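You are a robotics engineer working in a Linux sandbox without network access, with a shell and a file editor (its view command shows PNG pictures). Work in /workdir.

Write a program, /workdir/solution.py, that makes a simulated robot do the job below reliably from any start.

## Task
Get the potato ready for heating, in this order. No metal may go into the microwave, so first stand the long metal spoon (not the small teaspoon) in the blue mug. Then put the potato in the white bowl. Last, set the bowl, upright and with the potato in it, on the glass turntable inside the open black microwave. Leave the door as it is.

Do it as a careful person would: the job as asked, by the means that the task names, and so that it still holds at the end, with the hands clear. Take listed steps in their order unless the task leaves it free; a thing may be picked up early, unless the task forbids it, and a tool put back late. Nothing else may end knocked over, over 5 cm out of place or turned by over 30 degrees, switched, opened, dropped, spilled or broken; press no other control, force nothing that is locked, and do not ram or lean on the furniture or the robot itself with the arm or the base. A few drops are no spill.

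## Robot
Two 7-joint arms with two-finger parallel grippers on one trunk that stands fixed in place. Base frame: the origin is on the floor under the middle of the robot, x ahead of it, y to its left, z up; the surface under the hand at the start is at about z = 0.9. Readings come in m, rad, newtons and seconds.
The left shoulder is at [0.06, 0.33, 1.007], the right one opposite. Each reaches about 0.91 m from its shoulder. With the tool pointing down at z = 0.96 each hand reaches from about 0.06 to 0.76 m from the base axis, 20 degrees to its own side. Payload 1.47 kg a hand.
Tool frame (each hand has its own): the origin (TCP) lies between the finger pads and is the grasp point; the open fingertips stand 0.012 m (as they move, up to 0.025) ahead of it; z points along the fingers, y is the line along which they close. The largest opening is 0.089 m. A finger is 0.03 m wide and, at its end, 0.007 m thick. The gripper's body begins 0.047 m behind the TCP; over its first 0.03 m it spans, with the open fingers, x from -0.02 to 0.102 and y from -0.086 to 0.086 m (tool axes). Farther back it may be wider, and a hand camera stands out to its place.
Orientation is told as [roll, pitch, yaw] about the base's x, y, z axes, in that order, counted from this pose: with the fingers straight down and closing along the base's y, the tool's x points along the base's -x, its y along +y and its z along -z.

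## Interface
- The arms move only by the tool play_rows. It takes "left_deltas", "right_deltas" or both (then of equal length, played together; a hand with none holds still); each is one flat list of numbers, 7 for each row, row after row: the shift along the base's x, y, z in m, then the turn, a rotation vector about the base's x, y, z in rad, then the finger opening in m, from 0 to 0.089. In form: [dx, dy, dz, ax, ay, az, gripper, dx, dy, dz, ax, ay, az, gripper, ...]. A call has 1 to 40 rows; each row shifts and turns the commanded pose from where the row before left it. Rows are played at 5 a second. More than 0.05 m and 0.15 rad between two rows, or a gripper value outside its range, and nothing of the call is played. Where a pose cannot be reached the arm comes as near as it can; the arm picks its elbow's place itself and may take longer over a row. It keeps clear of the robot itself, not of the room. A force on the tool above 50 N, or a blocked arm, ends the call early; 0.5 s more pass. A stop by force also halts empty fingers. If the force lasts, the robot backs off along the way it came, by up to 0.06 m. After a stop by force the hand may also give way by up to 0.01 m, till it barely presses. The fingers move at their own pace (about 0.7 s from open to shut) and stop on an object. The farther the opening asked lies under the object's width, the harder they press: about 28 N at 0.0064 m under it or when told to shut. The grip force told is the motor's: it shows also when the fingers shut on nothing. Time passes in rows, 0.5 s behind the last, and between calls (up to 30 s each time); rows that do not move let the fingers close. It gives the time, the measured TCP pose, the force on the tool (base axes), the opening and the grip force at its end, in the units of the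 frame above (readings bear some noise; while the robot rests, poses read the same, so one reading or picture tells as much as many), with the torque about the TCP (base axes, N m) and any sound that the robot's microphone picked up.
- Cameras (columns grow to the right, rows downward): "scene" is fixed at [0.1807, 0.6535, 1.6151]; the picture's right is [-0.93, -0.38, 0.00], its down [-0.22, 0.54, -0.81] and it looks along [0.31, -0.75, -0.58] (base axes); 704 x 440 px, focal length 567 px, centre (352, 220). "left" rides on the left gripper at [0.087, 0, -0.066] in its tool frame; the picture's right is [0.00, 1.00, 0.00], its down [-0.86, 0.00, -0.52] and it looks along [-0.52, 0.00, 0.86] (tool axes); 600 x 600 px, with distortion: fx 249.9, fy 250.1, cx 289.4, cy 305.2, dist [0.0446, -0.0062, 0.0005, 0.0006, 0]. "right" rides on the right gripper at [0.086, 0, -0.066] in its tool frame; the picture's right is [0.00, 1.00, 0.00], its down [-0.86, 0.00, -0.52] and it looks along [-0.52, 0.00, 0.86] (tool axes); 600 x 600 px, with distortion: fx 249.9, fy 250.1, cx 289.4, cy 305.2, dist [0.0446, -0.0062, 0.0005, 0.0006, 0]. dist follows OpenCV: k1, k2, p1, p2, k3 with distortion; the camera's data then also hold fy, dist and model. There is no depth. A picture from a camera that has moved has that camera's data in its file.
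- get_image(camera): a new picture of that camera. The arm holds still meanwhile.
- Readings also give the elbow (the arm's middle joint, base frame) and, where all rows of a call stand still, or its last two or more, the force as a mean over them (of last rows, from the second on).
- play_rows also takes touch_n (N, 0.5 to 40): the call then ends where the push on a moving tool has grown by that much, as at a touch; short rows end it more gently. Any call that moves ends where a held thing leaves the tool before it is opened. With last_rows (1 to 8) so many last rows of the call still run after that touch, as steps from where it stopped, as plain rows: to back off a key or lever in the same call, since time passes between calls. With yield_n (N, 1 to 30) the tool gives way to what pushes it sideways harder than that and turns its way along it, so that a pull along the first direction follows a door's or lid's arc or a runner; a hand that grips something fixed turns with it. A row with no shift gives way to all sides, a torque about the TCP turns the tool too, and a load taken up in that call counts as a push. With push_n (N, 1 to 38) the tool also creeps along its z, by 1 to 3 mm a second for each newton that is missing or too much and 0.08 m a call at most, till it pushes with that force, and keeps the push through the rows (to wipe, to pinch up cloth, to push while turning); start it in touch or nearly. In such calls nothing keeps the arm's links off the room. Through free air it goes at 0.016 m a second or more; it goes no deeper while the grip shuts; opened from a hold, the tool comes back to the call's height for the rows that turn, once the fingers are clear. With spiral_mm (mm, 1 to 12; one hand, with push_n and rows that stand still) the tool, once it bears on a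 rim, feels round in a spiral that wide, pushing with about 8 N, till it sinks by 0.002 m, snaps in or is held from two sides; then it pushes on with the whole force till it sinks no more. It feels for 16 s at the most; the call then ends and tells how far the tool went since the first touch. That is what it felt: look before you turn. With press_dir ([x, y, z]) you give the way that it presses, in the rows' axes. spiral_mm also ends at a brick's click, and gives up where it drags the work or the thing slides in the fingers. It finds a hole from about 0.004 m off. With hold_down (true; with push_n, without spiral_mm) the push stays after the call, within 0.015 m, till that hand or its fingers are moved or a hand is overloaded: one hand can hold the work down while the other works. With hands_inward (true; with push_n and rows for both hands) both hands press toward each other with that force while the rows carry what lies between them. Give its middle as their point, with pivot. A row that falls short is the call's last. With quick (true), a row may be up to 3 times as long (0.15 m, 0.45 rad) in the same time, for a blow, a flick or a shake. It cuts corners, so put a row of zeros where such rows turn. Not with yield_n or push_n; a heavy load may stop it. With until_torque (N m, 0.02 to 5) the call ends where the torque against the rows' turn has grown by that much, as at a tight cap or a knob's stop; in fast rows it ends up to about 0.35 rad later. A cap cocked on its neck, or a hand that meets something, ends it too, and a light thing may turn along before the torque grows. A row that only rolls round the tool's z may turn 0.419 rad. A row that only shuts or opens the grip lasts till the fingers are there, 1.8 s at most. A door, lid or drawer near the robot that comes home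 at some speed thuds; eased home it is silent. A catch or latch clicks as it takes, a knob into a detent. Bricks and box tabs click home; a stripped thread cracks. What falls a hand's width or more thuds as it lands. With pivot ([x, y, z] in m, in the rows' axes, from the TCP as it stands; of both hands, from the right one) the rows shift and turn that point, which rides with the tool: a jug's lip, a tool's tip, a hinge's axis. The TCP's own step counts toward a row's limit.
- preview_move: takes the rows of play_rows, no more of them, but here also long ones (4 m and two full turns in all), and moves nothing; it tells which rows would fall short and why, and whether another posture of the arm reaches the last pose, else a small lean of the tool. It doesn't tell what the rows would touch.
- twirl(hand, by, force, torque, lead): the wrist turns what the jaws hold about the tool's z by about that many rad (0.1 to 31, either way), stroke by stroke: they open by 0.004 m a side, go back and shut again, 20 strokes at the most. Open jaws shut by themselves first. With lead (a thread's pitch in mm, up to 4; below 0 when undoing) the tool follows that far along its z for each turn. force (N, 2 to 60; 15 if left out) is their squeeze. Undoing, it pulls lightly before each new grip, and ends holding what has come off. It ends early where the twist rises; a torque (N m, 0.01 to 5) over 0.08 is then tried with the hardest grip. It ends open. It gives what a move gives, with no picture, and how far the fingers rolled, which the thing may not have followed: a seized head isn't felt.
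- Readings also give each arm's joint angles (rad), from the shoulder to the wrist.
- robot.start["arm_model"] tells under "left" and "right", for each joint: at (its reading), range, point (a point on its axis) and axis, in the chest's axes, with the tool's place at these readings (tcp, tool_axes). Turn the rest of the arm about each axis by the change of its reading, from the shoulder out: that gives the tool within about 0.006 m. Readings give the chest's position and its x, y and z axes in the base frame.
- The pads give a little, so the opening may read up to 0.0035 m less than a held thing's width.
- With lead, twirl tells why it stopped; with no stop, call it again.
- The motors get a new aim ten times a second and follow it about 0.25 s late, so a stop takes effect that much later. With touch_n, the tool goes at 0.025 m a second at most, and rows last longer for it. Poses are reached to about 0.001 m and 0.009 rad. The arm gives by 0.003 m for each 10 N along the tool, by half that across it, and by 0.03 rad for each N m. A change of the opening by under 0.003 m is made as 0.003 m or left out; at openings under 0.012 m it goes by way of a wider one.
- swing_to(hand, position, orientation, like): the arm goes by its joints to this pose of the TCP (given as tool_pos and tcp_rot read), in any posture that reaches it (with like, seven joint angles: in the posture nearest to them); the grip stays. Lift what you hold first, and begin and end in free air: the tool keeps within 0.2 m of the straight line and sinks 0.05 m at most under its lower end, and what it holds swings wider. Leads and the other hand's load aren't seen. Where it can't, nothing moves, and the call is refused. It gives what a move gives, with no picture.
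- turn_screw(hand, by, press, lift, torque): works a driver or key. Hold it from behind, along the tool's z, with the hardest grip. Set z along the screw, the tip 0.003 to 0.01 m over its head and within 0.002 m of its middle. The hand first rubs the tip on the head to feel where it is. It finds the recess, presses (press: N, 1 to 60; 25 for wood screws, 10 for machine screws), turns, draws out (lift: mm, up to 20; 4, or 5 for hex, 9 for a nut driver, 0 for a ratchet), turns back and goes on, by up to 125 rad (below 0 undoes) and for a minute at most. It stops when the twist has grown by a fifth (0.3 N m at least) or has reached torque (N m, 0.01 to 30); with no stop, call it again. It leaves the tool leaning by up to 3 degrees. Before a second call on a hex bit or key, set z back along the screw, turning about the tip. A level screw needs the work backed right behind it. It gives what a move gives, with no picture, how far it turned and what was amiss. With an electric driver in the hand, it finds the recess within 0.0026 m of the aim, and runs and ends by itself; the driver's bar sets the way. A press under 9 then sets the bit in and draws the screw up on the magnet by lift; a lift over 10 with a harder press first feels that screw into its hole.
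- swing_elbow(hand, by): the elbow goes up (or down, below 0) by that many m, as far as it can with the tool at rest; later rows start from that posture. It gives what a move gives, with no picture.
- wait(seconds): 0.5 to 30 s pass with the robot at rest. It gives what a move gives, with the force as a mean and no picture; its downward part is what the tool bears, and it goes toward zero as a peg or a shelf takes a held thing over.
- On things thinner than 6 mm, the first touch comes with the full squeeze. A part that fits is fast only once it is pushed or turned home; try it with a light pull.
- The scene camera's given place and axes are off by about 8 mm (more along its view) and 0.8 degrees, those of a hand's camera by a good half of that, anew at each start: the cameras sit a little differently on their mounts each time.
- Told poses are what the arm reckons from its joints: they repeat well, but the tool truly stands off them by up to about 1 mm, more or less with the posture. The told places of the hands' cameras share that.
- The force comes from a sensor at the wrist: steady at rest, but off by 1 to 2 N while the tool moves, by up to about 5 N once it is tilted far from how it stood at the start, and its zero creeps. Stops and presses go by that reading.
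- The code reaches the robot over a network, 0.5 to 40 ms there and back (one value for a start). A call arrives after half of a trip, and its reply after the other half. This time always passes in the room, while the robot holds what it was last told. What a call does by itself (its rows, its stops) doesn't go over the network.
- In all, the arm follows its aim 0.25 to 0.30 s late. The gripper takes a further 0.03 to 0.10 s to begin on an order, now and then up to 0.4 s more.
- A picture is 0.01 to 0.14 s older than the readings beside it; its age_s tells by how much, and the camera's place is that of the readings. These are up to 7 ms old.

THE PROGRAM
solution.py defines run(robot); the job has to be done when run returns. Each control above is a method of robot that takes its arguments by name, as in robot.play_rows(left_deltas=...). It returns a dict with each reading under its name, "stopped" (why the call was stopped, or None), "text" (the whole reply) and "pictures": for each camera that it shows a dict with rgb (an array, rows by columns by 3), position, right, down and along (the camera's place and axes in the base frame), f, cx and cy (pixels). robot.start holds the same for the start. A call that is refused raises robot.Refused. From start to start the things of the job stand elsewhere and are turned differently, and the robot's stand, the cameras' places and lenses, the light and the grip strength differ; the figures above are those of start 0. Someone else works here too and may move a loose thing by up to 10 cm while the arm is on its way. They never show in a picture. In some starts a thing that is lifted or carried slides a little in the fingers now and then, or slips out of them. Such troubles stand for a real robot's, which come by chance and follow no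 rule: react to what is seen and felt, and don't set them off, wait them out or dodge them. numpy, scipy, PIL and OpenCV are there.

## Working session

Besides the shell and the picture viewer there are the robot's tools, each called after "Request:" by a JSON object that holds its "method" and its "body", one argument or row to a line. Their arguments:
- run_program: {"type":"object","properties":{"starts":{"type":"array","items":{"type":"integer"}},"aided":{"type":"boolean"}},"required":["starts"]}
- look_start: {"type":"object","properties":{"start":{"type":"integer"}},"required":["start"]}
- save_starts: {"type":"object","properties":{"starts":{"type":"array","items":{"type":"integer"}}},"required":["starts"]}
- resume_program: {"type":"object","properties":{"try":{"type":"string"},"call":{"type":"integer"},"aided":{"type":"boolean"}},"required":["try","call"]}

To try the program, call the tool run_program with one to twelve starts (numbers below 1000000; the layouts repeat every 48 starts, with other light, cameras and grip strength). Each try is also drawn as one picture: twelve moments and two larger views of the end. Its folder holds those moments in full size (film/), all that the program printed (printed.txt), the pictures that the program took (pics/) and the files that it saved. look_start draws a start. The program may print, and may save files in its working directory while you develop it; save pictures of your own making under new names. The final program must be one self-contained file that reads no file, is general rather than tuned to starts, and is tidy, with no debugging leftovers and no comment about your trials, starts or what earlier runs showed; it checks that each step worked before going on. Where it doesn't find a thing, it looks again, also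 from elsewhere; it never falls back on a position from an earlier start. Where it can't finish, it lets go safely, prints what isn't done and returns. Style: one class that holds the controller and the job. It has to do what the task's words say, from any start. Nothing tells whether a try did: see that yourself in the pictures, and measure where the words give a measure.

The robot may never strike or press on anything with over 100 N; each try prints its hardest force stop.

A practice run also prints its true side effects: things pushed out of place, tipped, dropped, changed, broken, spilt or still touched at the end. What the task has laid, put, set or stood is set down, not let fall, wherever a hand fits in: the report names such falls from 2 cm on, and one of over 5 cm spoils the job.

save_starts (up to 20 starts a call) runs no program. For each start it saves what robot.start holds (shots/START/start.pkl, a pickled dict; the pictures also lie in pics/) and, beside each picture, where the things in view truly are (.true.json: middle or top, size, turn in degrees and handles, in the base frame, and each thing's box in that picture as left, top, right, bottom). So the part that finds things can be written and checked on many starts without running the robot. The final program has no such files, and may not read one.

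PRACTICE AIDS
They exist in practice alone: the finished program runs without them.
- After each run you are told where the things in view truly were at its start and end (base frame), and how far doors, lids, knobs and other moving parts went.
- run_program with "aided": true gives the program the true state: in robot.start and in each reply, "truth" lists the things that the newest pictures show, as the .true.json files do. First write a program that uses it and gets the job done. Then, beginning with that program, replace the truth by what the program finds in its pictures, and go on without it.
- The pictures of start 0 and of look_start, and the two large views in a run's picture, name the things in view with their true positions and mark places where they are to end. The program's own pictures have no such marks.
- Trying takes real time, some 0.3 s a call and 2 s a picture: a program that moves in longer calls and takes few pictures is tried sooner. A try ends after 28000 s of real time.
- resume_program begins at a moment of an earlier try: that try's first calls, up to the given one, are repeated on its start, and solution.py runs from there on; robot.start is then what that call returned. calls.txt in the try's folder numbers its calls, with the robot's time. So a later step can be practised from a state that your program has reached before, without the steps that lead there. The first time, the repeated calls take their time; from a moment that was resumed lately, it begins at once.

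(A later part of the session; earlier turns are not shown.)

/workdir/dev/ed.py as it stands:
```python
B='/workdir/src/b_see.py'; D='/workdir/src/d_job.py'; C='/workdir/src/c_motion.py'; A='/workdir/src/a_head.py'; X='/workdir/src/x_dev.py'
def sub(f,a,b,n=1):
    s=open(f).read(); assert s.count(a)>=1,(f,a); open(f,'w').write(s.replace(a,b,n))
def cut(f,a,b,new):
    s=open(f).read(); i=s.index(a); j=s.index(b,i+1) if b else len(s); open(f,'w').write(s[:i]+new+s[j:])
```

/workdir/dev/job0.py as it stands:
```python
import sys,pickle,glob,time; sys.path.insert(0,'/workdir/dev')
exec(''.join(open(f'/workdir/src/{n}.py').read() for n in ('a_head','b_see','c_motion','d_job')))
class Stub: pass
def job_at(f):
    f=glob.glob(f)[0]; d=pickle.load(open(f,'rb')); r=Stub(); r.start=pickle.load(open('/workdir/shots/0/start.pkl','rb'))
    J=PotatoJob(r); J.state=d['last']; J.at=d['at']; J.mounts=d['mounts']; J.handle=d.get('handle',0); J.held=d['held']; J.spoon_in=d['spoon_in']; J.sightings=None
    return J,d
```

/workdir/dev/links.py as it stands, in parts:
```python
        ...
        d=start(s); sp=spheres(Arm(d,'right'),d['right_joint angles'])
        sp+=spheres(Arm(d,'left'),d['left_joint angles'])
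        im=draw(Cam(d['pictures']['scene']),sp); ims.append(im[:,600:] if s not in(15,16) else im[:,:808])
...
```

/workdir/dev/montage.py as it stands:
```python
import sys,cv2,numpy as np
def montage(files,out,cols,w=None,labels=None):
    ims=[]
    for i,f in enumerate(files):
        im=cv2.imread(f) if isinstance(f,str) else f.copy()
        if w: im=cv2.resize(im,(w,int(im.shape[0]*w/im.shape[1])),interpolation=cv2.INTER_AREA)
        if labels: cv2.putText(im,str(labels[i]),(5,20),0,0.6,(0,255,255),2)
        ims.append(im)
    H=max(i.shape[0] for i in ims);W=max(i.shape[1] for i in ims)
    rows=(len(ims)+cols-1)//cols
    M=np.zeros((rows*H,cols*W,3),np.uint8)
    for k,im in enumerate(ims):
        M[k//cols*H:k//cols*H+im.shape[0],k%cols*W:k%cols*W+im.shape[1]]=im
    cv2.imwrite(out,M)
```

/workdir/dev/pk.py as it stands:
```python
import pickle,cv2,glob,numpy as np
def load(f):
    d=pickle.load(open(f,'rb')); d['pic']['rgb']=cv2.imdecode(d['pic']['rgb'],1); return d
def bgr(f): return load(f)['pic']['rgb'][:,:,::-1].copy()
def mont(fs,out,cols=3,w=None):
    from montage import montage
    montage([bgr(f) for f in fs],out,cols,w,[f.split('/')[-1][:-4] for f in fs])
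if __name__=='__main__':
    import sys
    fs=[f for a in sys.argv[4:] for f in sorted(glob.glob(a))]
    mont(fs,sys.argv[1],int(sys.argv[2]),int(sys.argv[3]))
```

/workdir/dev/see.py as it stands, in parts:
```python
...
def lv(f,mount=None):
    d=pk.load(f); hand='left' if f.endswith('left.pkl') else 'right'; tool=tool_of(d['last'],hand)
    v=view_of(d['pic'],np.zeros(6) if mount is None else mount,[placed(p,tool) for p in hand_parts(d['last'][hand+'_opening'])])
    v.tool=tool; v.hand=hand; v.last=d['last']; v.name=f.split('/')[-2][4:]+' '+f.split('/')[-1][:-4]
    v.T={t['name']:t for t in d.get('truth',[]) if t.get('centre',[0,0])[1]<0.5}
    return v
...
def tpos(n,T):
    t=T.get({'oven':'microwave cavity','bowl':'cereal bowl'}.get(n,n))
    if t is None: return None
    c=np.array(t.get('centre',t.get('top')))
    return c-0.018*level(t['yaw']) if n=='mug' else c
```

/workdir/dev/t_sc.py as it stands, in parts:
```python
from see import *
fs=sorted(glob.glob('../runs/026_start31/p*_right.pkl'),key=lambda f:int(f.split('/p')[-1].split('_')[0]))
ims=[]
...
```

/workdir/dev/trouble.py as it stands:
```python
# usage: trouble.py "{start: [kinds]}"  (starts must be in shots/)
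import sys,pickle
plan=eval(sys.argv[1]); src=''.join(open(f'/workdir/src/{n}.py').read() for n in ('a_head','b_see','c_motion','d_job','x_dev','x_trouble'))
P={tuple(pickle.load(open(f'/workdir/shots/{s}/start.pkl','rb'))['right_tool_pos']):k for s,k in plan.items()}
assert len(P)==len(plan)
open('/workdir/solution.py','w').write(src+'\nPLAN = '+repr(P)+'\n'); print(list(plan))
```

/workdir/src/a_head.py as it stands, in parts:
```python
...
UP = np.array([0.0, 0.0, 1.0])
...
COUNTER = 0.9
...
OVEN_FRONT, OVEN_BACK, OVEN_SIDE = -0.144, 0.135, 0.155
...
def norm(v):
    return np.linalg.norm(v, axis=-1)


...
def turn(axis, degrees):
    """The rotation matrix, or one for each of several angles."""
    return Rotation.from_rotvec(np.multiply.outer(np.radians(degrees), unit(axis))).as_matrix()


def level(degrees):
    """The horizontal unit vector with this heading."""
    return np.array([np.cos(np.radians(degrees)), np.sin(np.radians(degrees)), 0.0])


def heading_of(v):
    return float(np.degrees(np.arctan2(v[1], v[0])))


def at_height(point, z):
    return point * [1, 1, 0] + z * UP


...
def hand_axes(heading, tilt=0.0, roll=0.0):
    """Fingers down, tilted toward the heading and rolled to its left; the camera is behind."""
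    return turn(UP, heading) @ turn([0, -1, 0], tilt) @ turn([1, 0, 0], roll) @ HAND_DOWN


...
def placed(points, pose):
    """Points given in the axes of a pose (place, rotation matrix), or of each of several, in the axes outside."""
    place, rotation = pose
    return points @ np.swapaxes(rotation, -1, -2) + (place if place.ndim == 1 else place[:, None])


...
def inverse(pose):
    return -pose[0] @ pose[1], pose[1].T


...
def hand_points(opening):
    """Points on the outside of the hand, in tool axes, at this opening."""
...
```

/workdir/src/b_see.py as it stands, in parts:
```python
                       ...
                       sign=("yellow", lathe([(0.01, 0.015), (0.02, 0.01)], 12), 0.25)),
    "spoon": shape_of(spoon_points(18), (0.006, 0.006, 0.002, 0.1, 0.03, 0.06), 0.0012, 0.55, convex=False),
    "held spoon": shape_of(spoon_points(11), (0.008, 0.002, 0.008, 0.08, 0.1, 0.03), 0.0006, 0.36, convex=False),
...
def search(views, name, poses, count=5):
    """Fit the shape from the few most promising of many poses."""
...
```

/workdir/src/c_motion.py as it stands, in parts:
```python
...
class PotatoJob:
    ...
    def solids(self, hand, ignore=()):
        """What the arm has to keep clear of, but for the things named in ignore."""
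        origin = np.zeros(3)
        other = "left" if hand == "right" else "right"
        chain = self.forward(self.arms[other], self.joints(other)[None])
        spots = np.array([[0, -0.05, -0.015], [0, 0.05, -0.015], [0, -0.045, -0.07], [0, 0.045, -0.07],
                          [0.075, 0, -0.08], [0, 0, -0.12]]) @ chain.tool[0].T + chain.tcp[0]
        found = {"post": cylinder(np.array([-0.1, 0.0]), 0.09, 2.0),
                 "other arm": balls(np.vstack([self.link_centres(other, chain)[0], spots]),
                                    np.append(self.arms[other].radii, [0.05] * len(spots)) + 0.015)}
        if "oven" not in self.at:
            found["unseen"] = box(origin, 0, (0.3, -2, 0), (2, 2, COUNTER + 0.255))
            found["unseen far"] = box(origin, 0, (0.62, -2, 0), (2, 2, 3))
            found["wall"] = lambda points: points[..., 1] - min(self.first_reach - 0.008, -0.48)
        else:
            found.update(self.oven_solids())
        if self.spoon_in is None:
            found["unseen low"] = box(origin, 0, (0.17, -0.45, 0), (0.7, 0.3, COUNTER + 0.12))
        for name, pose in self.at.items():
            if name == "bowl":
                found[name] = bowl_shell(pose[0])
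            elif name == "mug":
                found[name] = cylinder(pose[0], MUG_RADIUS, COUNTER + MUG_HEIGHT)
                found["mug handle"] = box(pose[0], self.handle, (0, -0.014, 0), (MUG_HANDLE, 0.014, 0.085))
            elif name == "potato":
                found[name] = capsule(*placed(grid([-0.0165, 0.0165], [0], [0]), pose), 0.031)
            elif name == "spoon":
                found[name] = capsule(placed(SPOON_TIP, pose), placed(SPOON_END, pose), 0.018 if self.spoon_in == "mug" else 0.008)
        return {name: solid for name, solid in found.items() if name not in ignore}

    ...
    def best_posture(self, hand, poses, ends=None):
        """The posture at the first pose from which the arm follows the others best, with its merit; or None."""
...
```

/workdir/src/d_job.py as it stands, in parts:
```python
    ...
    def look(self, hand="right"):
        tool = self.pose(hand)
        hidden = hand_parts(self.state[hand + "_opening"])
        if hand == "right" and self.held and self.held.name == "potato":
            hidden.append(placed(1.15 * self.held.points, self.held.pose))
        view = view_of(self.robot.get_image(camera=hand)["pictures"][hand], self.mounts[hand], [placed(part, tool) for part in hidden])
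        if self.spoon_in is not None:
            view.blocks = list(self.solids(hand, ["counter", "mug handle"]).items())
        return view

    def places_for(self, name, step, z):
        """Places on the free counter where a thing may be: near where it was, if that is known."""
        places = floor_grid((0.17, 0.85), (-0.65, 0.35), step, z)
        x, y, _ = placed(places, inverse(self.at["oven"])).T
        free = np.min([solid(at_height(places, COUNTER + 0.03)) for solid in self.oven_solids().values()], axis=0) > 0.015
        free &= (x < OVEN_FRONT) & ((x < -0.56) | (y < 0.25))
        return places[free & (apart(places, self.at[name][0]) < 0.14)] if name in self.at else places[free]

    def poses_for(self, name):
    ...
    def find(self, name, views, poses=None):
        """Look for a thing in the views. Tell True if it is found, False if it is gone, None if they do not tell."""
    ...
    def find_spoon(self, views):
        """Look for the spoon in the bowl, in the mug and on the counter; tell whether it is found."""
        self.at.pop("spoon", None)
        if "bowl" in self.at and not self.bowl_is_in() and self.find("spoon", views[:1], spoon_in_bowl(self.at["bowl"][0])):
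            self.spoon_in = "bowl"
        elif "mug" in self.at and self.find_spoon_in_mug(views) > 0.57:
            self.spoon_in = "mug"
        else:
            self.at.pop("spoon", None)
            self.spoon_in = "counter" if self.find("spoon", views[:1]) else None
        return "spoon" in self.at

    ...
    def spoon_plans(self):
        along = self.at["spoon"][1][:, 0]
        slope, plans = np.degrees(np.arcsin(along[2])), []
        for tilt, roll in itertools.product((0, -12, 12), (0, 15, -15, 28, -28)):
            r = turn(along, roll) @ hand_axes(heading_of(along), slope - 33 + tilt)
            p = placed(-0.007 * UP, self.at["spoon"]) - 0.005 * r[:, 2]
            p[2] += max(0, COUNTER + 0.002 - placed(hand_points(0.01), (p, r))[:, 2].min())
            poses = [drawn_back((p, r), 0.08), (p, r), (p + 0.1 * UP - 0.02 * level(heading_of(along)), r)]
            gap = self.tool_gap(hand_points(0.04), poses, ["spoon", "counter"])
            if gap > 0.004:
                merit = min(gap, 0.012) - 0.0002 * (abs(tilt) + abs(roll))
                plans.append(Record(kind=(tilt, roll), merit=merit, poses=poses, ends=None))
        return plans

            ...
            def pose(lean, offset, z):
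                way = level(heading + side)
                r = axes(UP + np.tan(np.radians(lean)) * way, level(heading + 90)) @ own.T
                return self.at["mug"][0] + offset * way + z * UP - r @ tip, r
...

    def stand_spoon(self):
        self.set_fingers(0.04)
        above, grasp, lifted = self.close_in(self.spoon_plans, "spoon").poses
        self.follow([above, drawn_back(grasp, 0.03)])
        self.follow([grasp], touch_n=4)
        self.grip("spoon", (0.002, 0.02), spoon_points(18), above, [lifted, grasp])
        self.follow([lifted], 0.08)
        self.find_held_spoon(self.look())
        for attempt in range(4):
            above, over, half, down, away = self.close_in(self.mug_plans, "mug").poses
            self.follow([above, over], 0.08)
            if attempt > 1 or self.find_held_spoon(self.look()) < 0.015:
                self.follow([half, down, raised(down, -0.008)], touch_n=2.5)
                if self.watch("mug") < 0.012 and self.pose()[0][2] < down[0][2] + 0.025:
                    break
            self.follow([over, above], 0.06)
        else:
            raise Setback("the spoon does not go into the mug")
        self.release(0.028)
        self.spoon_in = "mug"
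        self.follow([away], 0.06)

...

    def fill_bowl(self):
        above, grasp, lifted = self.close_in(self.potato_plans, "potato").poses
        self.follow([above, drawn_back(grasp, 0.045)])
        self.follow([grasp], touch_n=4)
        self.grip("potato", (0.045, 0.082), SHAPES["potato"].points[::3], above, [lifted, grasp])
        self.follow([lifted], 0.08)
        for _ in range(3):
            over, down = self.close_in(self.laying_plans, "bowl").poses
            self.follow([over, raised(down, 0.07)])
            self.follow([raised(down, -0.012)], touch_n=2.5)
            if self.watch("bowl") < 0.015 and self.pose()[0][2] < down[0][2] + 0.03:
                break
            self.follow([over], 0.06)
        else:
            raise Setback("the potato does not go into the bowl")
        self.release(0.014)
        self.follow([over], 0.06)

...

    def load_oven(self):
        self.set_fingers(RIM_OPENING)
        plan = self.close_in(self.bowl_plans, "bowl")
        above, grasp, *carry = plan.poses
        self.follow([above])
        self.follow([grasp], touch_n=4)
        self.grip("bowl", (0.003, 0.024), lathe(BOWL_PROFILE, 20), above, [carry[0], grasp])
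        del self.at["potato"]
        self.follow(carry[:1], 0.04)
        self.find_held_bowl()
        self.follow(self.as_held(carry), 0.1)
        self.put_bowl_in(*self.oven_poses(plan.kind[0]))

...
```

View /tmp/m.png

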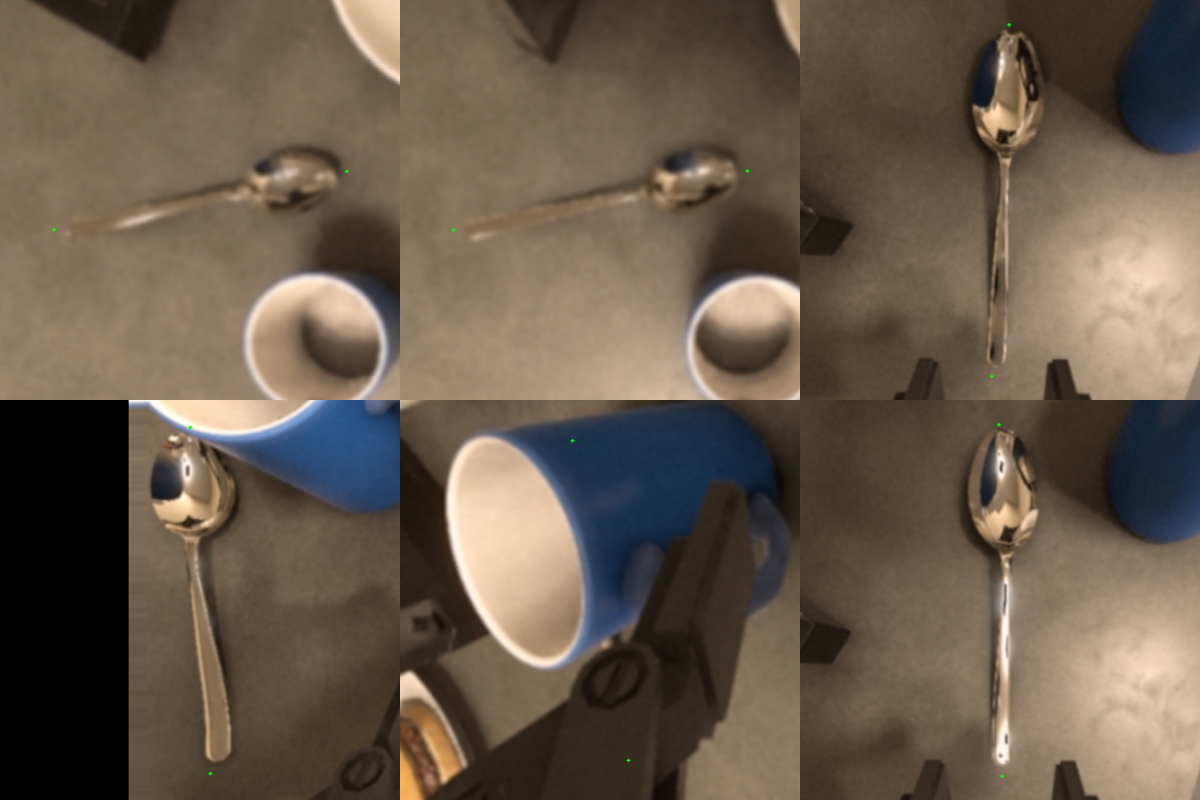

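```bash
cd /workdir/dev && python3 - <<'E'
import glob,re,numpy as np
F=[];T=[]
for f in glob.glob('../runs/0[12]*/log.txt'):
    if f<'../runs/019' or '026_start31' in f: continue
    for l in open(f):
        m=re.search(r'find spoon (\w+) ([\d.]+)/([\d.]+) other ([\d.]+)/([\d.]+)',l)
        if m: (T if m.group(1)=='True' else F).append(float(m.group(2 if m.group(1)=='True' else 4)))
print('false',len(F),np.sort(F)[-12:]); print('true',len(T),np.sort(T)[:12])
E
cat > t_sc2.py <<'E'
from job0 import *
from see import lv,tpos
import pk
for run,n in [('026_start31',k) for k in (9,11,13,15,17,27,29,41,43,49)]+[('026_start32',9),('026_start27',4),('026_start28',4),('026_start29',4),('026_start30',4)]:
    fr=glob.glob(f'../runs/{run}/p{n:02d}_*')[0]; fl=glob.glob(f'../runs/{run}/p{n+1:02d}_*')[0]
    J,d=job_at(glob.glob(f'../runs/{run}/p{n+2:02d}_*')[0]); J.at.pop('spoon',None); J.spoon_in='counter'
    vs=[lv(fr,J.mounts['right']),lv(fl,J.mounts['left'])]; J.state=vs[0].last
    for v in vs: v.blocks=list(J.solids(v.hand,["counter","mug handle"]).items())
    c=tpos('spoon',vs[0].T); out=[]
    for views in (vs[:1],vs):
        t=time.time(); fits=search(views,'spoon',J.poses_for('spoon'),8)
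        es=[norm(placed(np.array([-0.0555,0,0]),f.pose)-c)*1000 for f in fits]
        good=max([(round(f.share,2),round(f.seen,2),round(e)) for f,e in zip(fits,es) if e<12],default=None)
        bad=max([(round(f.share,2),round(f.seen,2),round(e),f.pose[0].round(2).tolist()) for f,e in zip(fits,es) if e>=12],default=None)
        out+=[good,bad,round(time.time()-t)]
    print(run,n,*[str(o).replace('np.float64','') for o in out])
E
python3 t_sc2.py
```

```text
false 70 [0.19 0.2  0.2  0.2  0.21 0.21 0.21 0.23 0.26 0.3  0.32 0.51]
true 73 [0.57 0.58 0.61 0.62 0.62 0.63 0.63 0.64 0.64 0.65 0.65 0.66]
026_start31 9 None ((0.55), (1.0), 196, [0.22, 0.2, 0.91]) 10 ((0.54), (2.0), 5) ((0.37), (1.14), 580, [0.72, -0.39, 0.91]) 22
026_start31 11 None ((0.53), (1.0), 172, [0.23, 0.13, 0.91]) 14 ((0.55), (2.0), 2) ((0.41), (2.0), 19, [0.39, 0.13, 0.91]) 27
026_start31 13 None ((0.51), (1.0), 285, [0.22, -0.11, 0.91]) 14 ((0.57), (2.0), 6) ((0.35), (1.09), 580, [0.72, -0.39, 0.91]) 18
026_start31 15 ((0.53), (1.0), 4) ((0.36), (1.0), 305, [0.17, -0.09, 0.91]) 10 ((0.51), (2.0), 9) ((0.48), (0.88), 657, [0.51, -0.58, 0.91]) 21
026_start31 17 None ((0.43), (1.0), 208, [0.2, 0.05, 0.91]) 13 ((0.55), (2.0), 2) ((0.44), (2.0), 252, [0.2, 0.16, 0.91]) 21
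026_start31 27 ((0.6), (1.0), 1) ((0.41), (1.0), 58, [0.4, 0.06, 0.91]) 14 ((0.55), (1.16), 3) ((0.0), (0.0), 459, [0.37, -0.35, 0.91]) 25
026_start31 29 None ((0.56), (1.0), 191, [0.22, 0.03, 0.91]) 13 ((0.56), (2.0), 2) ((0.44), (2.0), 18, [0.39, 0.13, 0.91]) 19
026_start31 41 None ((0.54), (1.0), 181, [0.22, 0.04, 0.91]) 11 ((0.54), (2.0), 4) ((0.38), (1.06), 585, [0.72, -0.39, 0.91]) 21
026_start31 43 None ((0.54), (1.0), 239, [0.23, -0.18, 0.91]) 11 ((0.59), (2.0), 1) ((0.44), (2.0), 17, [0.41, 0.02, 0.91]) 24
026_start31 49 ((0.7), (1.0), 2) ((0.43), (0.91), 58, [0.39, 0.06, 0.91]) 13 None ((0.23), (0.23), 284, [0.17, -0.2, 0.91]) 26
026_start32 9 None ((0.64), (0.75), 281, [0.23, -0.03, 0.91]) 14 None ((0.41), (2.0), 523, [0.47, -0.58, 0.91]) 25
026_start27 4 None ((0.68), (0.89), 54, [0.5, 0.05, 0.91]) 12 None ((0.63), (1.08), 54, [0.5, 0.05, 0.91]) 19
026_start28 4 None ((0.69), (0.89), 55, [0.5, 0.0, 0.91]) 12 None ((0.48), (2.0), 532, [0.3, -0.58, 0.91]) 23
026_start29 4 None ((0.69), (0.89), 55, [0.5, 0.1, 0.91]) 11 None ((0.65), (1.22), 54, [0.5, 0.1, 0.91]) 19
026_start30 4 None ((0.72), (0.94), 54, [0.5, 0.1, 0.91]) 9 None ((0.65), (1.39), 54, [0.5, 0.1, 0.91]) 15
```

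```bash
cd /workdir && grep -h 'find in mug' runs/026_start3[12]/log.txt | awk '{print $5}' | sort | tr '\n' ' '; python3 - <<'E'
import sys; sys.path.insert(0,'dev')
from ed import *
sub(B,'''0.0012, 0.55, convex=False)''','''0.0012, 0.45, convex=False)''')
sub(D,'''"counter" if self.find("spoon", views[:1]) else None''','''"counter" if self.find("spoon", views) else None''')
sub(D,'''free &= (x < OVEN_FRONT) & ((x < -0.56) | (y < 0.25))''','''free &= (x < OVEN_FRONT) & (y > -0.37) & ((x < -0.56) | (y < 0.25))''')
sub(D,'''        slope, plans = np.degrees(np.arcsin(along[2])), []
        for tilt, roll in itertools.product((0, -12, 12), (0, 15, -15, 28, -28)):
            r = turn(along, roll) @ hand_axes(heading_of(along), slope - 33 + tilt)
            p = placed(-0.007 * UP, self.at["spoon"]) - 0.005 * r[:, 2]
            p[2] += max(0, COUNTER + 0.002 - placed(hand_points(0.01), (p, r))[:, 2].min())
''','''        pitch, leans, plans = 0, [(0, 0), (-6, 0), (6, 0)], []
        if self.spoon_in == "bowl":
            pitch, leans = np.degrees(np.arcsin(along[2])) - 33, itertools.product((0, -12, 12), (0, 15, -15, 28, -28))
        for tilt, roll in leans:
            r = turn(along, roll) @ hand_axes(heading_of(along), pitch + tilt)
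            p = placed(-0.007 * UP, self.at["spoon"]) - 0.005 * r[:, 2]
            p[2] += max(0, COUNTER + 0.001 - placed(hand_points(0.01), (p, r))[:, 2].min())
''')
E
cat > dev/t_disp.py <<'E'
from job0 import *
import re
which=sys.argv[1]; rng=np.random.default_rng(int(sys.argv[2])); bad=0; n=0
tag={'spoon':'stand_spoon','mug':'stand_spoon','potato':'fill_bowl','laying':'fill_bowl','bowl':'load_oven'}[which]
runs=sorted(glob.glob('/workdir/runs/019_*')+glob.glob('/workdir/runs/020_*')+glob.glob('/workdir/runs/025_*'))
for run in runs[int(sys.argv[2])%2::2]:
    L=open(run+'/log.txt').read(); L=L[L.index('STEP '+tag):]
    if which in('mug','laying'): L=L[L.index('gripped'):]
    p=re.search(r'look (p\d+) watch right',L).group(1)
    for k in range(int(sys.argv[3])):
        J,d=job_at(f'{run}/{p}_*'); J.state['left_joint angles']=d['last']['left_joint angles']
        names={'spoon':['bowl','spoon'],'mug':['mug'],'potato':['potato'],'laying':['bowl'],'bowl':['bowl','potato']}[which]
        R={'bowl':0.075,'mug':0.045,'potato':0.04}[names[0]]
        for _ in range(200):
            shift=level(rng.uniform(0,360))*rng.uniform(0.04,0.1); c=J.at[names[0]][0]+shift
            S=J.solids('right',names+['counter','unseen low','spoon'])
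            if c[0]>0.24 and min(s(at_height(c,COUNTER+0.06)) for s in S.values())>R+0.01: break
        for m in names: J.at[m]=J.at[m][0]+shift,J.at[m][1]
        plans=getattr(J,which+'_plans')()
        ok=next((p_ for p_ in sorted(plans,key=lambda p:-p.merit)[:40] if J.best_posture('right',p_.poses,p_.ends)),None)
        n+=1
        if ok is None:
            bad+=1; o=inverse(J.at['oven'])
            print(run[-14:],p,'NO',len(plans),*[f"{m}{placed(J.at[m][0],o)[:2].round(3)}" for m in ('bowl','mug','potato') if m in J.at],'base',c[:2].round(2),flush=True)
print(which,bad,'of',n)
E
cd dev; (for w in spoon mug potato; do python3 t_disp.py $w 0 4; done > /tmp/d0.txt 2>&1 &  for w in bowl laying; do python3 t_disp.py $w 1 4; done > /tmp/d1.txt 2>&1; wait); cat /tmp/d0.txt /tmp/d1.txt
```

```text
0.30 0.31 0.32 0.32 0.32 0.32 0.32 0.32 0.32 0.33 0.33 0.33 0.33 0.33 0.33 0.33 0.33 0.33 0.33 0.33 0.34 0.34 0.34 0.35 0.35 0.35 0.35 0.36 0.36 0.36 0.36 0.36 0.36 0.36 0.38 0.40 0.41 0.41 0.41 0.41 0.42 0.44 0.46 0.46 0.46 0.46 0.48 0.68 0.69 0.69 0.70 0.70 ns/019_start21 p06 NO 0 bowl[-0.458  0.098] mug[-0.664  0.061] potato[-0.533 -0.219] base [ 0.51 -0.11]
ns/019_start23 p06 NO 0 bowl[-0.326  0.07 ] mug[-0.648  0.088] potato[-0.557 -0.17 ] base [ 0.58 -0.22]
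ns/019_start25 p06 NO 0 bowl[-0.432  0.121] mug[-0.587  0.132] potato[-0.569 -0.058] base [0.49 0.01]
ns/019_start25 p06 NO 0 bowl[-0.359  0.109] mug[-0.587  0.132] potato[-0.569 -0.058] base [ 0.56 -0.02]
/020_start1027 p06 NO 0 bowl[-0.509  0.049] mug[-0.647  0.097] potato[-0.421 -0.109] base [ 0.45 -0.04]
/020_start1027 p06 NO 0 bowl[-0.428  0.088] mug[-0.647  0.097] potato[-0.421 -0.109] base [ 0.53 -0.03]
/020_start2044 p06 NO 0 bowl[-0.471  0.059] mug[-0.565  0.187] potato[-0.601 -0.071] base [ 0.44 -0.09]
/020_start2044 p06 NO 0 bowl[-0.373  0.1  ] mug[-0.565  0.187] potato[-0.601 -0.071] base [ 0.54 -0.08]
/020_start2044 p06 NO 0 bowl[-0.467  0.11 ] mug[-0.565  0.187] potato[-0.601 -0.071] base [ 0.45 -0.04]
/020_start2044 p06 NO 0 bowl[-0.461  0.068] mug[-0.565  0.187] potato[-0.601 -0.071] base [ 0.45 -0.08]
/020_start8386 p06 NO 0 bowl[-0.336  0.079] mug[-0.651  0.158] potato[-0.617  0.029] base [ 0.62 -0.11]
025_start11557 p06 NO 0 bowl[-0.475  0.036] mug[-0.582  0.193] potato[-0.591 -0.002] base [ 0.48 -0.01]
025_start11557 p06 NO 0 bowl[-0.449  0.112] mug[-0.582  0.193] potato[-0.591 -0.002] base [0.52 0.05]
025_start13671 p06 NO 0 bowl[-0.348  0.088] mug[-0.672  0.161] potato[-0.498 -0.15 ] base [ 0.61 -0.05]
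ns/025_start16 p06 NO 0 bowl[-0.472  0.086] mug[-0.587  0.139] potato[-0.655  0.001] base [ 0.44 -0.01]
spoon 15 of 52
mug 0 of 52
potato 0 of 52
bowl 0 of 52
laying 0 of 52
```

```bash
cd /workdir && python3 - <<'E'
import sys; sys.path.insert(0,'dev')
from ed import *
sub(D,'''itertools.product((0, -12, 12), (0, 15, -15, 28, -28))''','''itertools.product((0, -12, 12, 25), (0, 15, -15, 28, -28, 42, -42))''')
E
cd dev; python3 t_disp.py spoon 0 4; cd ..; python3 dev/trouble.py "{31:[('drop','spoon',0.2)], 33:[('drop','spoon',0.22)], 34:[('drop','spoon',0.19),('late','mug',(0.05,0.03))], 35:[('late','spoon',(-0.05,-0.03)),('late','laying',(0.05,0.06)),('drop','bowl',0.3)], 36:[('late','mug',(-0.03,0.06)),('late','bowl',(0.0,-0.05))], 37:[('drop','potato',0.2),('drop','bowl',0.38)]}"
```

```text
ns/019_start21 p06 NO 0 bowl[-0.458  0.098] mug[-0.664  0.061] potato[-0.533 -0.219] base [ 0.51 -0.11]
ns/019_start23 p06 NO 0 bowl[-0.326  0.07 ] mug[-0.648  0.088] potato[-0.557 -0.17 ] base [ 0.58 -0.22]
ns/019_start25 p06 NO 0 bowl[-0.432  0.121] mug[-0.587  0.132] potato[-0.569 -0.058] base [0.49 0.01]
ns/019_start25 p06 NO 0 bowl[-0.359  0.109] mug[-0.587  0.132] potato[-0.569 -0.058] base [ 0.56 -0.02]
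/020_start1027 p06 NO 0 bowl[-0.509  0.049] mug[-0.647  0.097] potato[-0.421 -0.109] base [ 0.45 -0.04]
/020_start1027 p06 NO 0 bowl[-0.428  0.088] mug[-0.647  0.097] potato[-0.421 -0.109] base [ 0.53 -0.03]
/020_start2044 p06 NO 0 bowl[-0.471  0.059] mug[-0.565  0.187] potato[-0.601 -0.071] base [ 0.44 -0.09]
/020_start2044 p06 NO 0 bowl[-0.373  0.1  ] mug[-0.565  0.187] potato[-0.601 -0.071] base [ 0.54 -0.08]
/020_start2044 p06 NO 0 bowl[-0.467  0.11 ] mug[-0.565  0.187] potato[-0.601 -0.071] base [ 0.45 -0.04]
/020_start2044 p06 NO 0 bowl[-0.461  0.068] mug[-0.565  0.187] potato[-0.601 -0.071] base [ 0.45 -0.08]
/020_start8386 p06 NO 0 bowl[-0.336  0.079] mug[-0.651  0.158] potato[-0.617  0.029] base [ 0.62 -0.11]
025_start11557 p06 NO 0 bowl[-0.475  0.036] mug[-0.582  0.193] potato[-0.591 -0.002] base [ 0.48 -0.01]
025_start11557 p06 NO 0 bowl[-0.449  0.112] mug[-0.582  0.193] potato[-0.591 -0.002] base [0.52 0.05]
025_start13671 p06 NO 0 bowl[-0.348  0.088] mug[-0.672  0.161] potato[-0.498 -0.15 ] base [ 0.61 -0.05]
ns/025_start16 p06 NO 0 bowl[-0.472  0.086] mug[-0.587  0.139] potato[-0.655  0.001] base [ 0.44 -0.01]
spoon 15 of 52
[31, 33, 34, 35, 36, 37]
```

Request:
{"method": "run_program", "body": {
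  "starts": [31,33,34,35,36,37],
  "aided": true
}}

```text
start 31: the program ran to its end; ended at 401 s after 125 calls; force stops 0; side effects: dessert spoon was dropped, not set down; picture: runs/027_start31/film.png
truly, at the start (base frame, m): spoon middle [0.525, -0.064, 0.959], turned -81.0 degrees; mug middle [0.303, -0.037, 0.947], turned 173.0 degrees; potato middle [0.418, -0.368, 0.926], turned -5.0 degrees; cereal bowl middle [0.53, -0.12, 0.934], turned -90.0 degrees; microwave cavity top [0.923, -0.28, 0.965], turned -106.0 degrees; microwave door middle [0.661, 0.012, 1.042], turned to 100.0 degrees (shut 0.0, open 100.0)
truly, at the end (base frame, m): spoon middle [0.4, 0.05, 0.909], turned -107.0 degrees; mug middle [0.303, -0.037, 0.947], turned 173.0 degrees; potato middle [0.418, -0.368, 0.926], turned -5.0 degrees; cereal bowl middle [0.53, -0.12, 0.934], turned -90.0 degrees; microwave door middle [0.661, 0.012, 1.042], turned to 100.0 degrees (shut 0.0, open 100.0)
truly, parts that move: microwave door turns from 0 (shut) to 100 (open) degrees: 100 at the start, 100 to 100 on the way, 100 at the end; thaw by time key slides from 0 (shut) to 1 (open) mm: -0 at the start, -0 to -0 on the way, -0 at the end; popcorn key slides from 0 (shut) to 1 (open) mm: -0 at the start, -0 to -0 on the way, -0 at the end; mixed vegetables key slides from 0 (shut) to 1 (open) mm: -0 at the start, -0 to -0 on the way, -0 at the end; thaw by weight key slides from 0 (shut) to 1 (open) mm: -0 at the start, -0 to -0 on the way, -0 at the end; baked potato key slides from 0 (shut) to 1 (open) mm: -0 at the start, -0 to -0 on the way, -0 at the end; ten min key slides from 0 (shut) to 1 (open) mm: -0 at the start, -0 to -0 on the way, -0 at the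 end; hot drink key slides from 0 (shut) to 1 (open) mm: -0 at the start, -0 to -0 on the way, -0 at the end
TROUBLE [('drop', 'spoon', 0.2)]
Setback stand_spoon the spoon has slipped out of the fingers
Setback stand_spoon the fingers have missed the spoon
Setback stand_spoon the spoon has slipped out of the fingers
Setback stand_spoon there is no free way to the spoon
Setback stand_spoon there is no free way to the spoon
Setback stand_spoon there is no free way to the spoon
Setback stand_spoon there is no free way to the spoon
Setback stand_spoon there is no free way to the spoon
Setback stand_spoon there is no free way to the spoon
Setback stand_spoon there is no free way to the spoon
Setback stand_spoon there is no free way to the spoon
Setback stand_spoon there is no free way to the spoon
Setback stand_spoon there is no free way to the spoon
Setback stand_spoon there is no free way to the spoon
Not done: the spoon is not in the mug; the potato is not in the bowl; the bowl is not in the microwave; the bowl is not on the turntable's middle

start 33: the program ran to its end; ended at 233 s after 123 calls; force stops 0; side effects: dessert spoon was dropped, not set down; picture: runs/027_start33/film.png
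truly, at the start (base frame, m): spoon middle [0.475, -0.064, 0.959], turned -81.0 degrees; mug middle [0.306, -0.008, 0.947], turned -81.0 degrees; potato middle [0.227, -0.321, 0.926], turned 92.0 degrees; cereal bowl middle [0.48, -0.12, 0.934], turned -90.0 degrees; microwave cavity top [0.873, -0.28, 0.965], turned -106.0 degrees; microwave door middle [0.611, 0.012, 1.042], turned to 100.0 degrees (shut 0.0, open 100.0); thaw by time key middle [0.652, -0.444, 1.101], slid to -0.0 (shut 0.0, open 0.001)
truly, at the end (base frame, m): spoon middle [0.28, 0.027, 0.984], turned -52.0 degrees; mug middle [0.306, -0.007, 0.947], turned -81.0 degrees; potato middle [0.872, -0.276, 0.999], turned 122.0 degrees; cereal bowl middle [0.87, -0.279, 0.999], turned -136.0 degrees; microwave door middle [0.611, 0.012, 1.042], turned to 100.0 degrees (shut 0.0, open 100.0)
truly, parts that move: microwave door turns from 0 (shut) to 100 (open) degrees: 100 at the start, 100 to 100 on the way, 100 at the end; thaw by time key slides from 0 (shut) to 1 (open) mm: -0 at the start, -0 to -0 on the way, -0 at the end; popcorn key slides from 0 (shut) to 1 (open) mm: -0 at the start, -0 to -0 on the way, -0 at the end; thaw by weight key slides from 0 (shut) to 1 (open) mm: -0 at the start, -0 to -0 on the way, -0 at the end; baked potato key slides from 0 (shut) to 1 (open) mm: -0 at the start, -0 to -0 on the way, -0 at the end; mixed vegetables key slides from 0 (shut) to 1 (open) mm: -0 at the start, -0 to -0 on the way, -0 at the end; hot drink key slides from 0 (shut) to 1 (open) mm: -0 at the start, -0 to -0 on the way, -0 at the end; ten min key slides from 0 (shut) to 1 (open) mm: -0 at the start, -0 to -0 on the way, -0 at the end
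TROUBLE [('drop', 'spoon', 0.22)]
Setback stand_spoon the spoon has slipped out of the fingers
Setback stand_spoon the spoon has slipped out of the fingers
Done: the spoon stands in the mug, and the bowl with the potato on the turntable.

start 34: the program ran to its end; ended at 353 s after 101 calls; force stops 0; side effects: dessert spoon was dropped, not set down; picture: runs/027_start34/film.png
truly, at the start (base frame, m): spoon middle [0.525, -0.064, 0.959], turned -81.0 degrees; mug middle [0.333, 0.068, 0.947], turned 118.0 degrees; potato middle [0.338, -0.083, 0.926], turned 109.0 degrees; cereal bowl middle [0.53, -0.12, 0.934], turned -90.0 degrees; microwave cavity top [0.923, -0.28, 0.965], turned -106.0 degrees; microwave door middle [0.661, 0.012, 1.042], turned to 100.0 degrees (shut 0.0, open 100.0)
truly, at the end (base frame, m): spoon middle [0.464, 0.038, 0.91], turned -89.0 degrees; mug middle [0.333, 0.068, 0.947], turned 118.0 degrees; potato middle [0.338, -0.083, 0.926], turned 109.0 degrees; cereal bowl middle [0.53, -0.12, 0.934], turned -90.0 degrees; microwave cavity top [0.923, -0.28, 0.965], turned -106.0 degrees; microwave door middle [0.661, 0.012, 1.042], turned to 100.0 degrees (shut 0.0, open 100.0)
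truly, parts that move: microwave door turns from 0 (shut) to 100 (open) degrees: 100 at the start, 100 to 100 on the way, 100 at the end; thaw by time key slides from 0 (shut) to 1 (open) mm: -0 at the start, -0 to -0 on the way, -0 at the end; popcorn key slides from 0 (shut) to 1 (open) mm: -0 at the start, -0 to -0 on the way, -0 at the end; mixed vegetables key slides from 0 (shut) to 1 (open) mm: -0 at the start, -0 to -0 on the way, -0 at the end; thaw by weight key slides from 0 (shut) to 1 (open) mm: -0 at the start, -0 to -0 on the way, -0 at the end; baked potato key slides from 0 (shut) to 1 (open) mm: -0 at the start, -0 to -0 on the way, -0 at the end; ten min key slides from 0 (shut) to 1 (open) mm: -0 at the start, -0 to -0 on the way, -0 at the end; hot drink key slides from 0 (shut) to 1 (open) mm: -0 at the start, -0 to -0 on the way, -0 at the end
TROUBLE [('drop', 'spoon', 0.19), ('late', 'mug', (0.05, 0.03))]
Setback stand_spoon the spoon has slipped out of the fingers
Setback stand_spoon there is no free way to the spoon
Setback stand_spoon there is no free way to the spoon
Setback stand_spoon there is no free way to the spoon
Setback stand_spoon there is no free way to the spoon
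Setback stand_spoon there is no free way to the spoon
Setback stand_spoon there is no free way to the spoon
Setback stand_spoon there is no free way to the spoon
Setback stand_spoon there is no free way to the spoon
Setback stand_spoon there is no free way to the spoon
Setback stand_spoon there is no free way to the spoon
Setback stand_spoon there is no free way to the spoon
Setback stand_spoon there is no free way to the spoon
Setback stand_spoon there is no free way to the spoon
Not done: the spoon is not in the mug; the potato is not in the bowl; the bowl is not in the microwave; the bowl is not on the turntable's middle

start 35: the program ran to its end; ended at 438 s after 300 calls; force stops 0; side effects: white bowl tipped; white bowl was dropped, not set down; cereal bowl was let fall 8 cm into its place; picture: runs/027_start35/film.png
truly, at the start (base frame, m): spoon middle [0.525, -0.014, 0.959], turned -81.0 degrees; mug middle [0.353, 0.042, 0.947], turned -70.0 degrees; potato middle [0.429, -0.272, 0.926], turned -56.0 degrees; cereal bowl middle [0.53, -0.07, 0.934], turned -90.0 degrees; microwave cavity top [0.923, -0.23, 0.965], turned -106.0 degrees; microwave door middle [0.661, 0.062, 1.042], turned to 100.0 degrees (shut 0.0, open 100.0); thaw by time key middle [0.702, -0.393, 1.101], slid to -0.0 (shut 0.0, open 0.001); thaw by weight key middle [0.694, -0.424, 1.101], slid to -0.0 (shut 0.0, open 0.001)
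truly, at the end (base frame, m): spoon middle [0.339, 0.085, 0.982], turned -74.0 degrees; mug middle [0.353, 0.042, 0.947], turned -70.0 degrees; cereal bowl middle [0.73, -0.166, 0.948], turned -129.0 degrees; microwave cavity top [0.923, -0.23, 0.965], turned -106.0 degrees
truly, parts that move: microwave door turns from 0 (shut) to 100 (open) degrees: 100 at the start, 100 to 100 on the way, 100 at the end; thaw by time key slides from 0 (shut) to 1 (open) mm: -0 at the start, -0 to -0 on the way, -0 at the end; thaw by weight key slides from 0 (shut) to 1 (open) mm: -0 at the start, -0 to -0 on the way, -0 at the end; popcorn key slides from 0 (shut) to 1 (open) mm: -0 at the start, -0 to -0 on the way, -0 at the end; baked potato key slides from 0 (shut) to 1 (open) mm: -0 at the start, -0 to -0 on the way, -0 at the end; mixed vegetables key slides from 0 (shut) to 1 (open) mm: -0 at the start, -0 to -0 on the way, -0 at the end; pizza key slides from 0 (shut) to 1 (open) mm: -0 at the start, -0 to -0 on the way, -0 at the end; hot drink key slides from 0 (shut) to 1 (open) mm: -0 at the start, -0 to -0 on the way, -0 at the end
TROUBLE [('late', 'spoon', (-0.05, -0.03)), ('late', 'laying', (0.05, 0.06)), ('drop', 'bowl', 0.3)]
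Setback stand_spoon the fingers have missed the spoon
Setback load_oven the bowl has slipped out of the fingers
Setback take_stock not to be found: the bowl
Setback take_stock not to be found: the bowl
Setback take_stock not to be found: the bowl
Setback take_stock not to be found: the bowl
Setback take_stock not to be found: the bowl
Setback take_stock not to be found: the bowl
Setback take_stock not to be found: the bowl
Setback take_stock not to be found: the bowl
Setback take_stock not to be found: the bowl
Setback take_stock not to be found: the bowl
Not done: the potato is not in the bowl; the bowl is not in the microwave; the bowl is not on the turntable's middle

start 36: the program ran to its end; ended at 259 s after 144 calls; force stops 0; side effects: none; picture: runs/027_start36/film.png
truly, at the start (base frame, m): spoon middle [0.525, -0.014, 0.959], turned -81.0 degrees; mug middle [0.337, 0.027, 0.947], turned 64.0 degrees; potato middle [0.505, -0.25, 0.926], turned -148.0 degrees; cereal bowl middle [0.53, -0.07, 0.934], turned -90.0 degrees; microwave cavity top [0.923, -0.23, 0.965], turned -106.0 degrees; microwave door middle [0.661, 0.062, 1.042], turned to 100.0 degrees (shut 0.0, open 100.0)
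truly, at the end (base frame, m): spoon middle [0.322, 0.038, 0.984], turned -74.0 degrees; mug middle [0.337, 0.027, 0.947], turned 64.0 degrees; potato middle [0.921, -0.228, 0.999], turned 125.0 degrees; cereal bowl middle [0.921, -0.229, 0.999], turned -134.0 degrees; microwave door middle [0.661, 0.062, 1.042], turned to 100.0 degrees (shut 0.0, open 100.0)
truly, parts that move: microwave door turns from 0 (shut) to 100 (open) degrees: 100 at the start, 100 to 100 on the way, 100 at the end; thaw by time key slides from 0 (shut) to 1 (open) mm: -0 at the start, -0 to -0 on the way, -0 at the end; popcorn key slides from 0 (shut) to 1 (open) mm: -0 at the start, -0 to -0 on the way, -0 at the end; thaw by weight key slides from 0 (shut) to 1 (open) mm: -0 at the start, -0 to -0 on the way, -0 at the end; baked potato key slides from 0 (shut) to 1 (open) mm: -0 at the start, -0 to -0 on the way, -0 at the end; mixed vegetables key slides from 0 (shut) to 1 (open) mm: -0 at the start, -0 to -0 on the way, -0 at the end; hot drink key slides from 0 (shut) to 1 (open) mm: -0 at the start, -0 to -0 on the way, -0 at the end; ten min key slides from 0 (shut) to 1 (open) mm: -0 at the start, -0 to -0 on the way, -0 at the end
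TROUBLE [('late', 'mug', (-0.03, 0.06)), ('late', 'bowl', (0.0, -0.05))]
Setback load_oven the fingers have missed the bowl
Done: the spoon stands in the mug, and the bowl with the potato on the turntable.

start 37: the program ran to its end; ended at 187 s after 99 calls; force stops 0; side effects: potato was dropped, not set down; potato was let fall 9 cm into its place; picture: runs/027_start37/film.png
truly, at the start (base frame, m): spoon middle [0.525, 0.036, 0.959], turned -81.0 degrees; mug middle [0.42, 0.149, 0.947], turned -77.0 degrees; potato middle [0.355, -0.018, 0.926], turned -67.0 degrees; cereal bowl middle [0.53, -0.02, 0.934], turned -90.0 degrees; microwave cavity top [0.923, -0.18, 0.965], turned -106.0 degrees; thaw by time key middle [0.702, -0.344, 1.101], slid to -0.0 (shut 0.0, open 0.001); thaw by weight key middle [0.693, -0.374, 1.101], slid to -0.0 (shut 0.0, open 0.001); popcorn key middle [0.704, -0.339, 1.081], slid to -0.0 (shut 0.0, open 0.001); baked potato key middle [0.698, -0.359, 1.081], slid to -0.0 (shut 0.0, open 0.001); mixed vegetables key middle [0.704, -0.339, 1.065], slid to -0.0 (shut 0.0, open 0.001); pizza key middle [0.692, -0.379, 1.081], slid to -0.0 (shut 0.0, open 0.001); hot drink key middle [0.698, -0.359, 1.065], slid to -0.0 (shut 0.0, open 0.001); ready meal key middle [0.692, -0.379, 1.065], slid to -0.0 (shut 0.0, open 0.001); ten min key middle [0.704, -0.339, 1.046], slid to -0.0 (shut 0.0, open 0.001)
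truly, at the end (base frame, m): spoon middle [0.409, 0.193, 0.983], turned -70.0 degrees; mug middle [0.42, 0.15, 0.947], turned -77.0 degrees; potato middle [0.927, -0.17, 0.998], turned -106.0 degrees; cereal bowl middle [0.919, -0.179, 0.999], turned -108.0 degrees; microwave door middle [0.661, 0.112, 1.042], turned to 100.0 degrees (shut 0.0, open 100.0)
truly, parts that move: thaw by time key slides from 0 (shut) to 1 (open) mm: -0 at the start, -0 to -0 on the way, -0 at the end; thaw by weight key slides from 0 (shut) to 1 (open) mm: -0 at the start, -0 to -0 on the way, -0 at the end; popcorn key slides from 0 (shut) to 1 (open) mm: -0 at the start, -0 to -0 on the way, -0 at the end; baked potato key slides from 0 (shut) to 1 (open) mm: -0 at the start, -0 to -0 on the way, -0 at the end; mixed vegetables key slides from 0 (shut) to 1 (open) mm: -0 at the start, -0 to -0 on the way, -0 at the end; pizza key slides from 0 (shut) to 1 (open) mm: -0 at the start, -0 to -0 on the way, -0 at the end; hot drink key slides from 0 (shut) to 1 (open) mm: -0 at the start, -0 to -0 on the way, -0 at the end; ready meal key slides from 0 (shut) to 1 (open) mm: -0 at the start, -0 to -0 on the way, -0 at the end
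TROUBLE [('drop', 'potato', 0.2), ('drop', 'bowl', 0.38)]
Setback fill_bowl the potato has slipped out of the fingers
Setback load_oven the bowl has slipped out of the fingers
Done: the spoon stands in the mug, and the bowl with the potato on the turntable.
```

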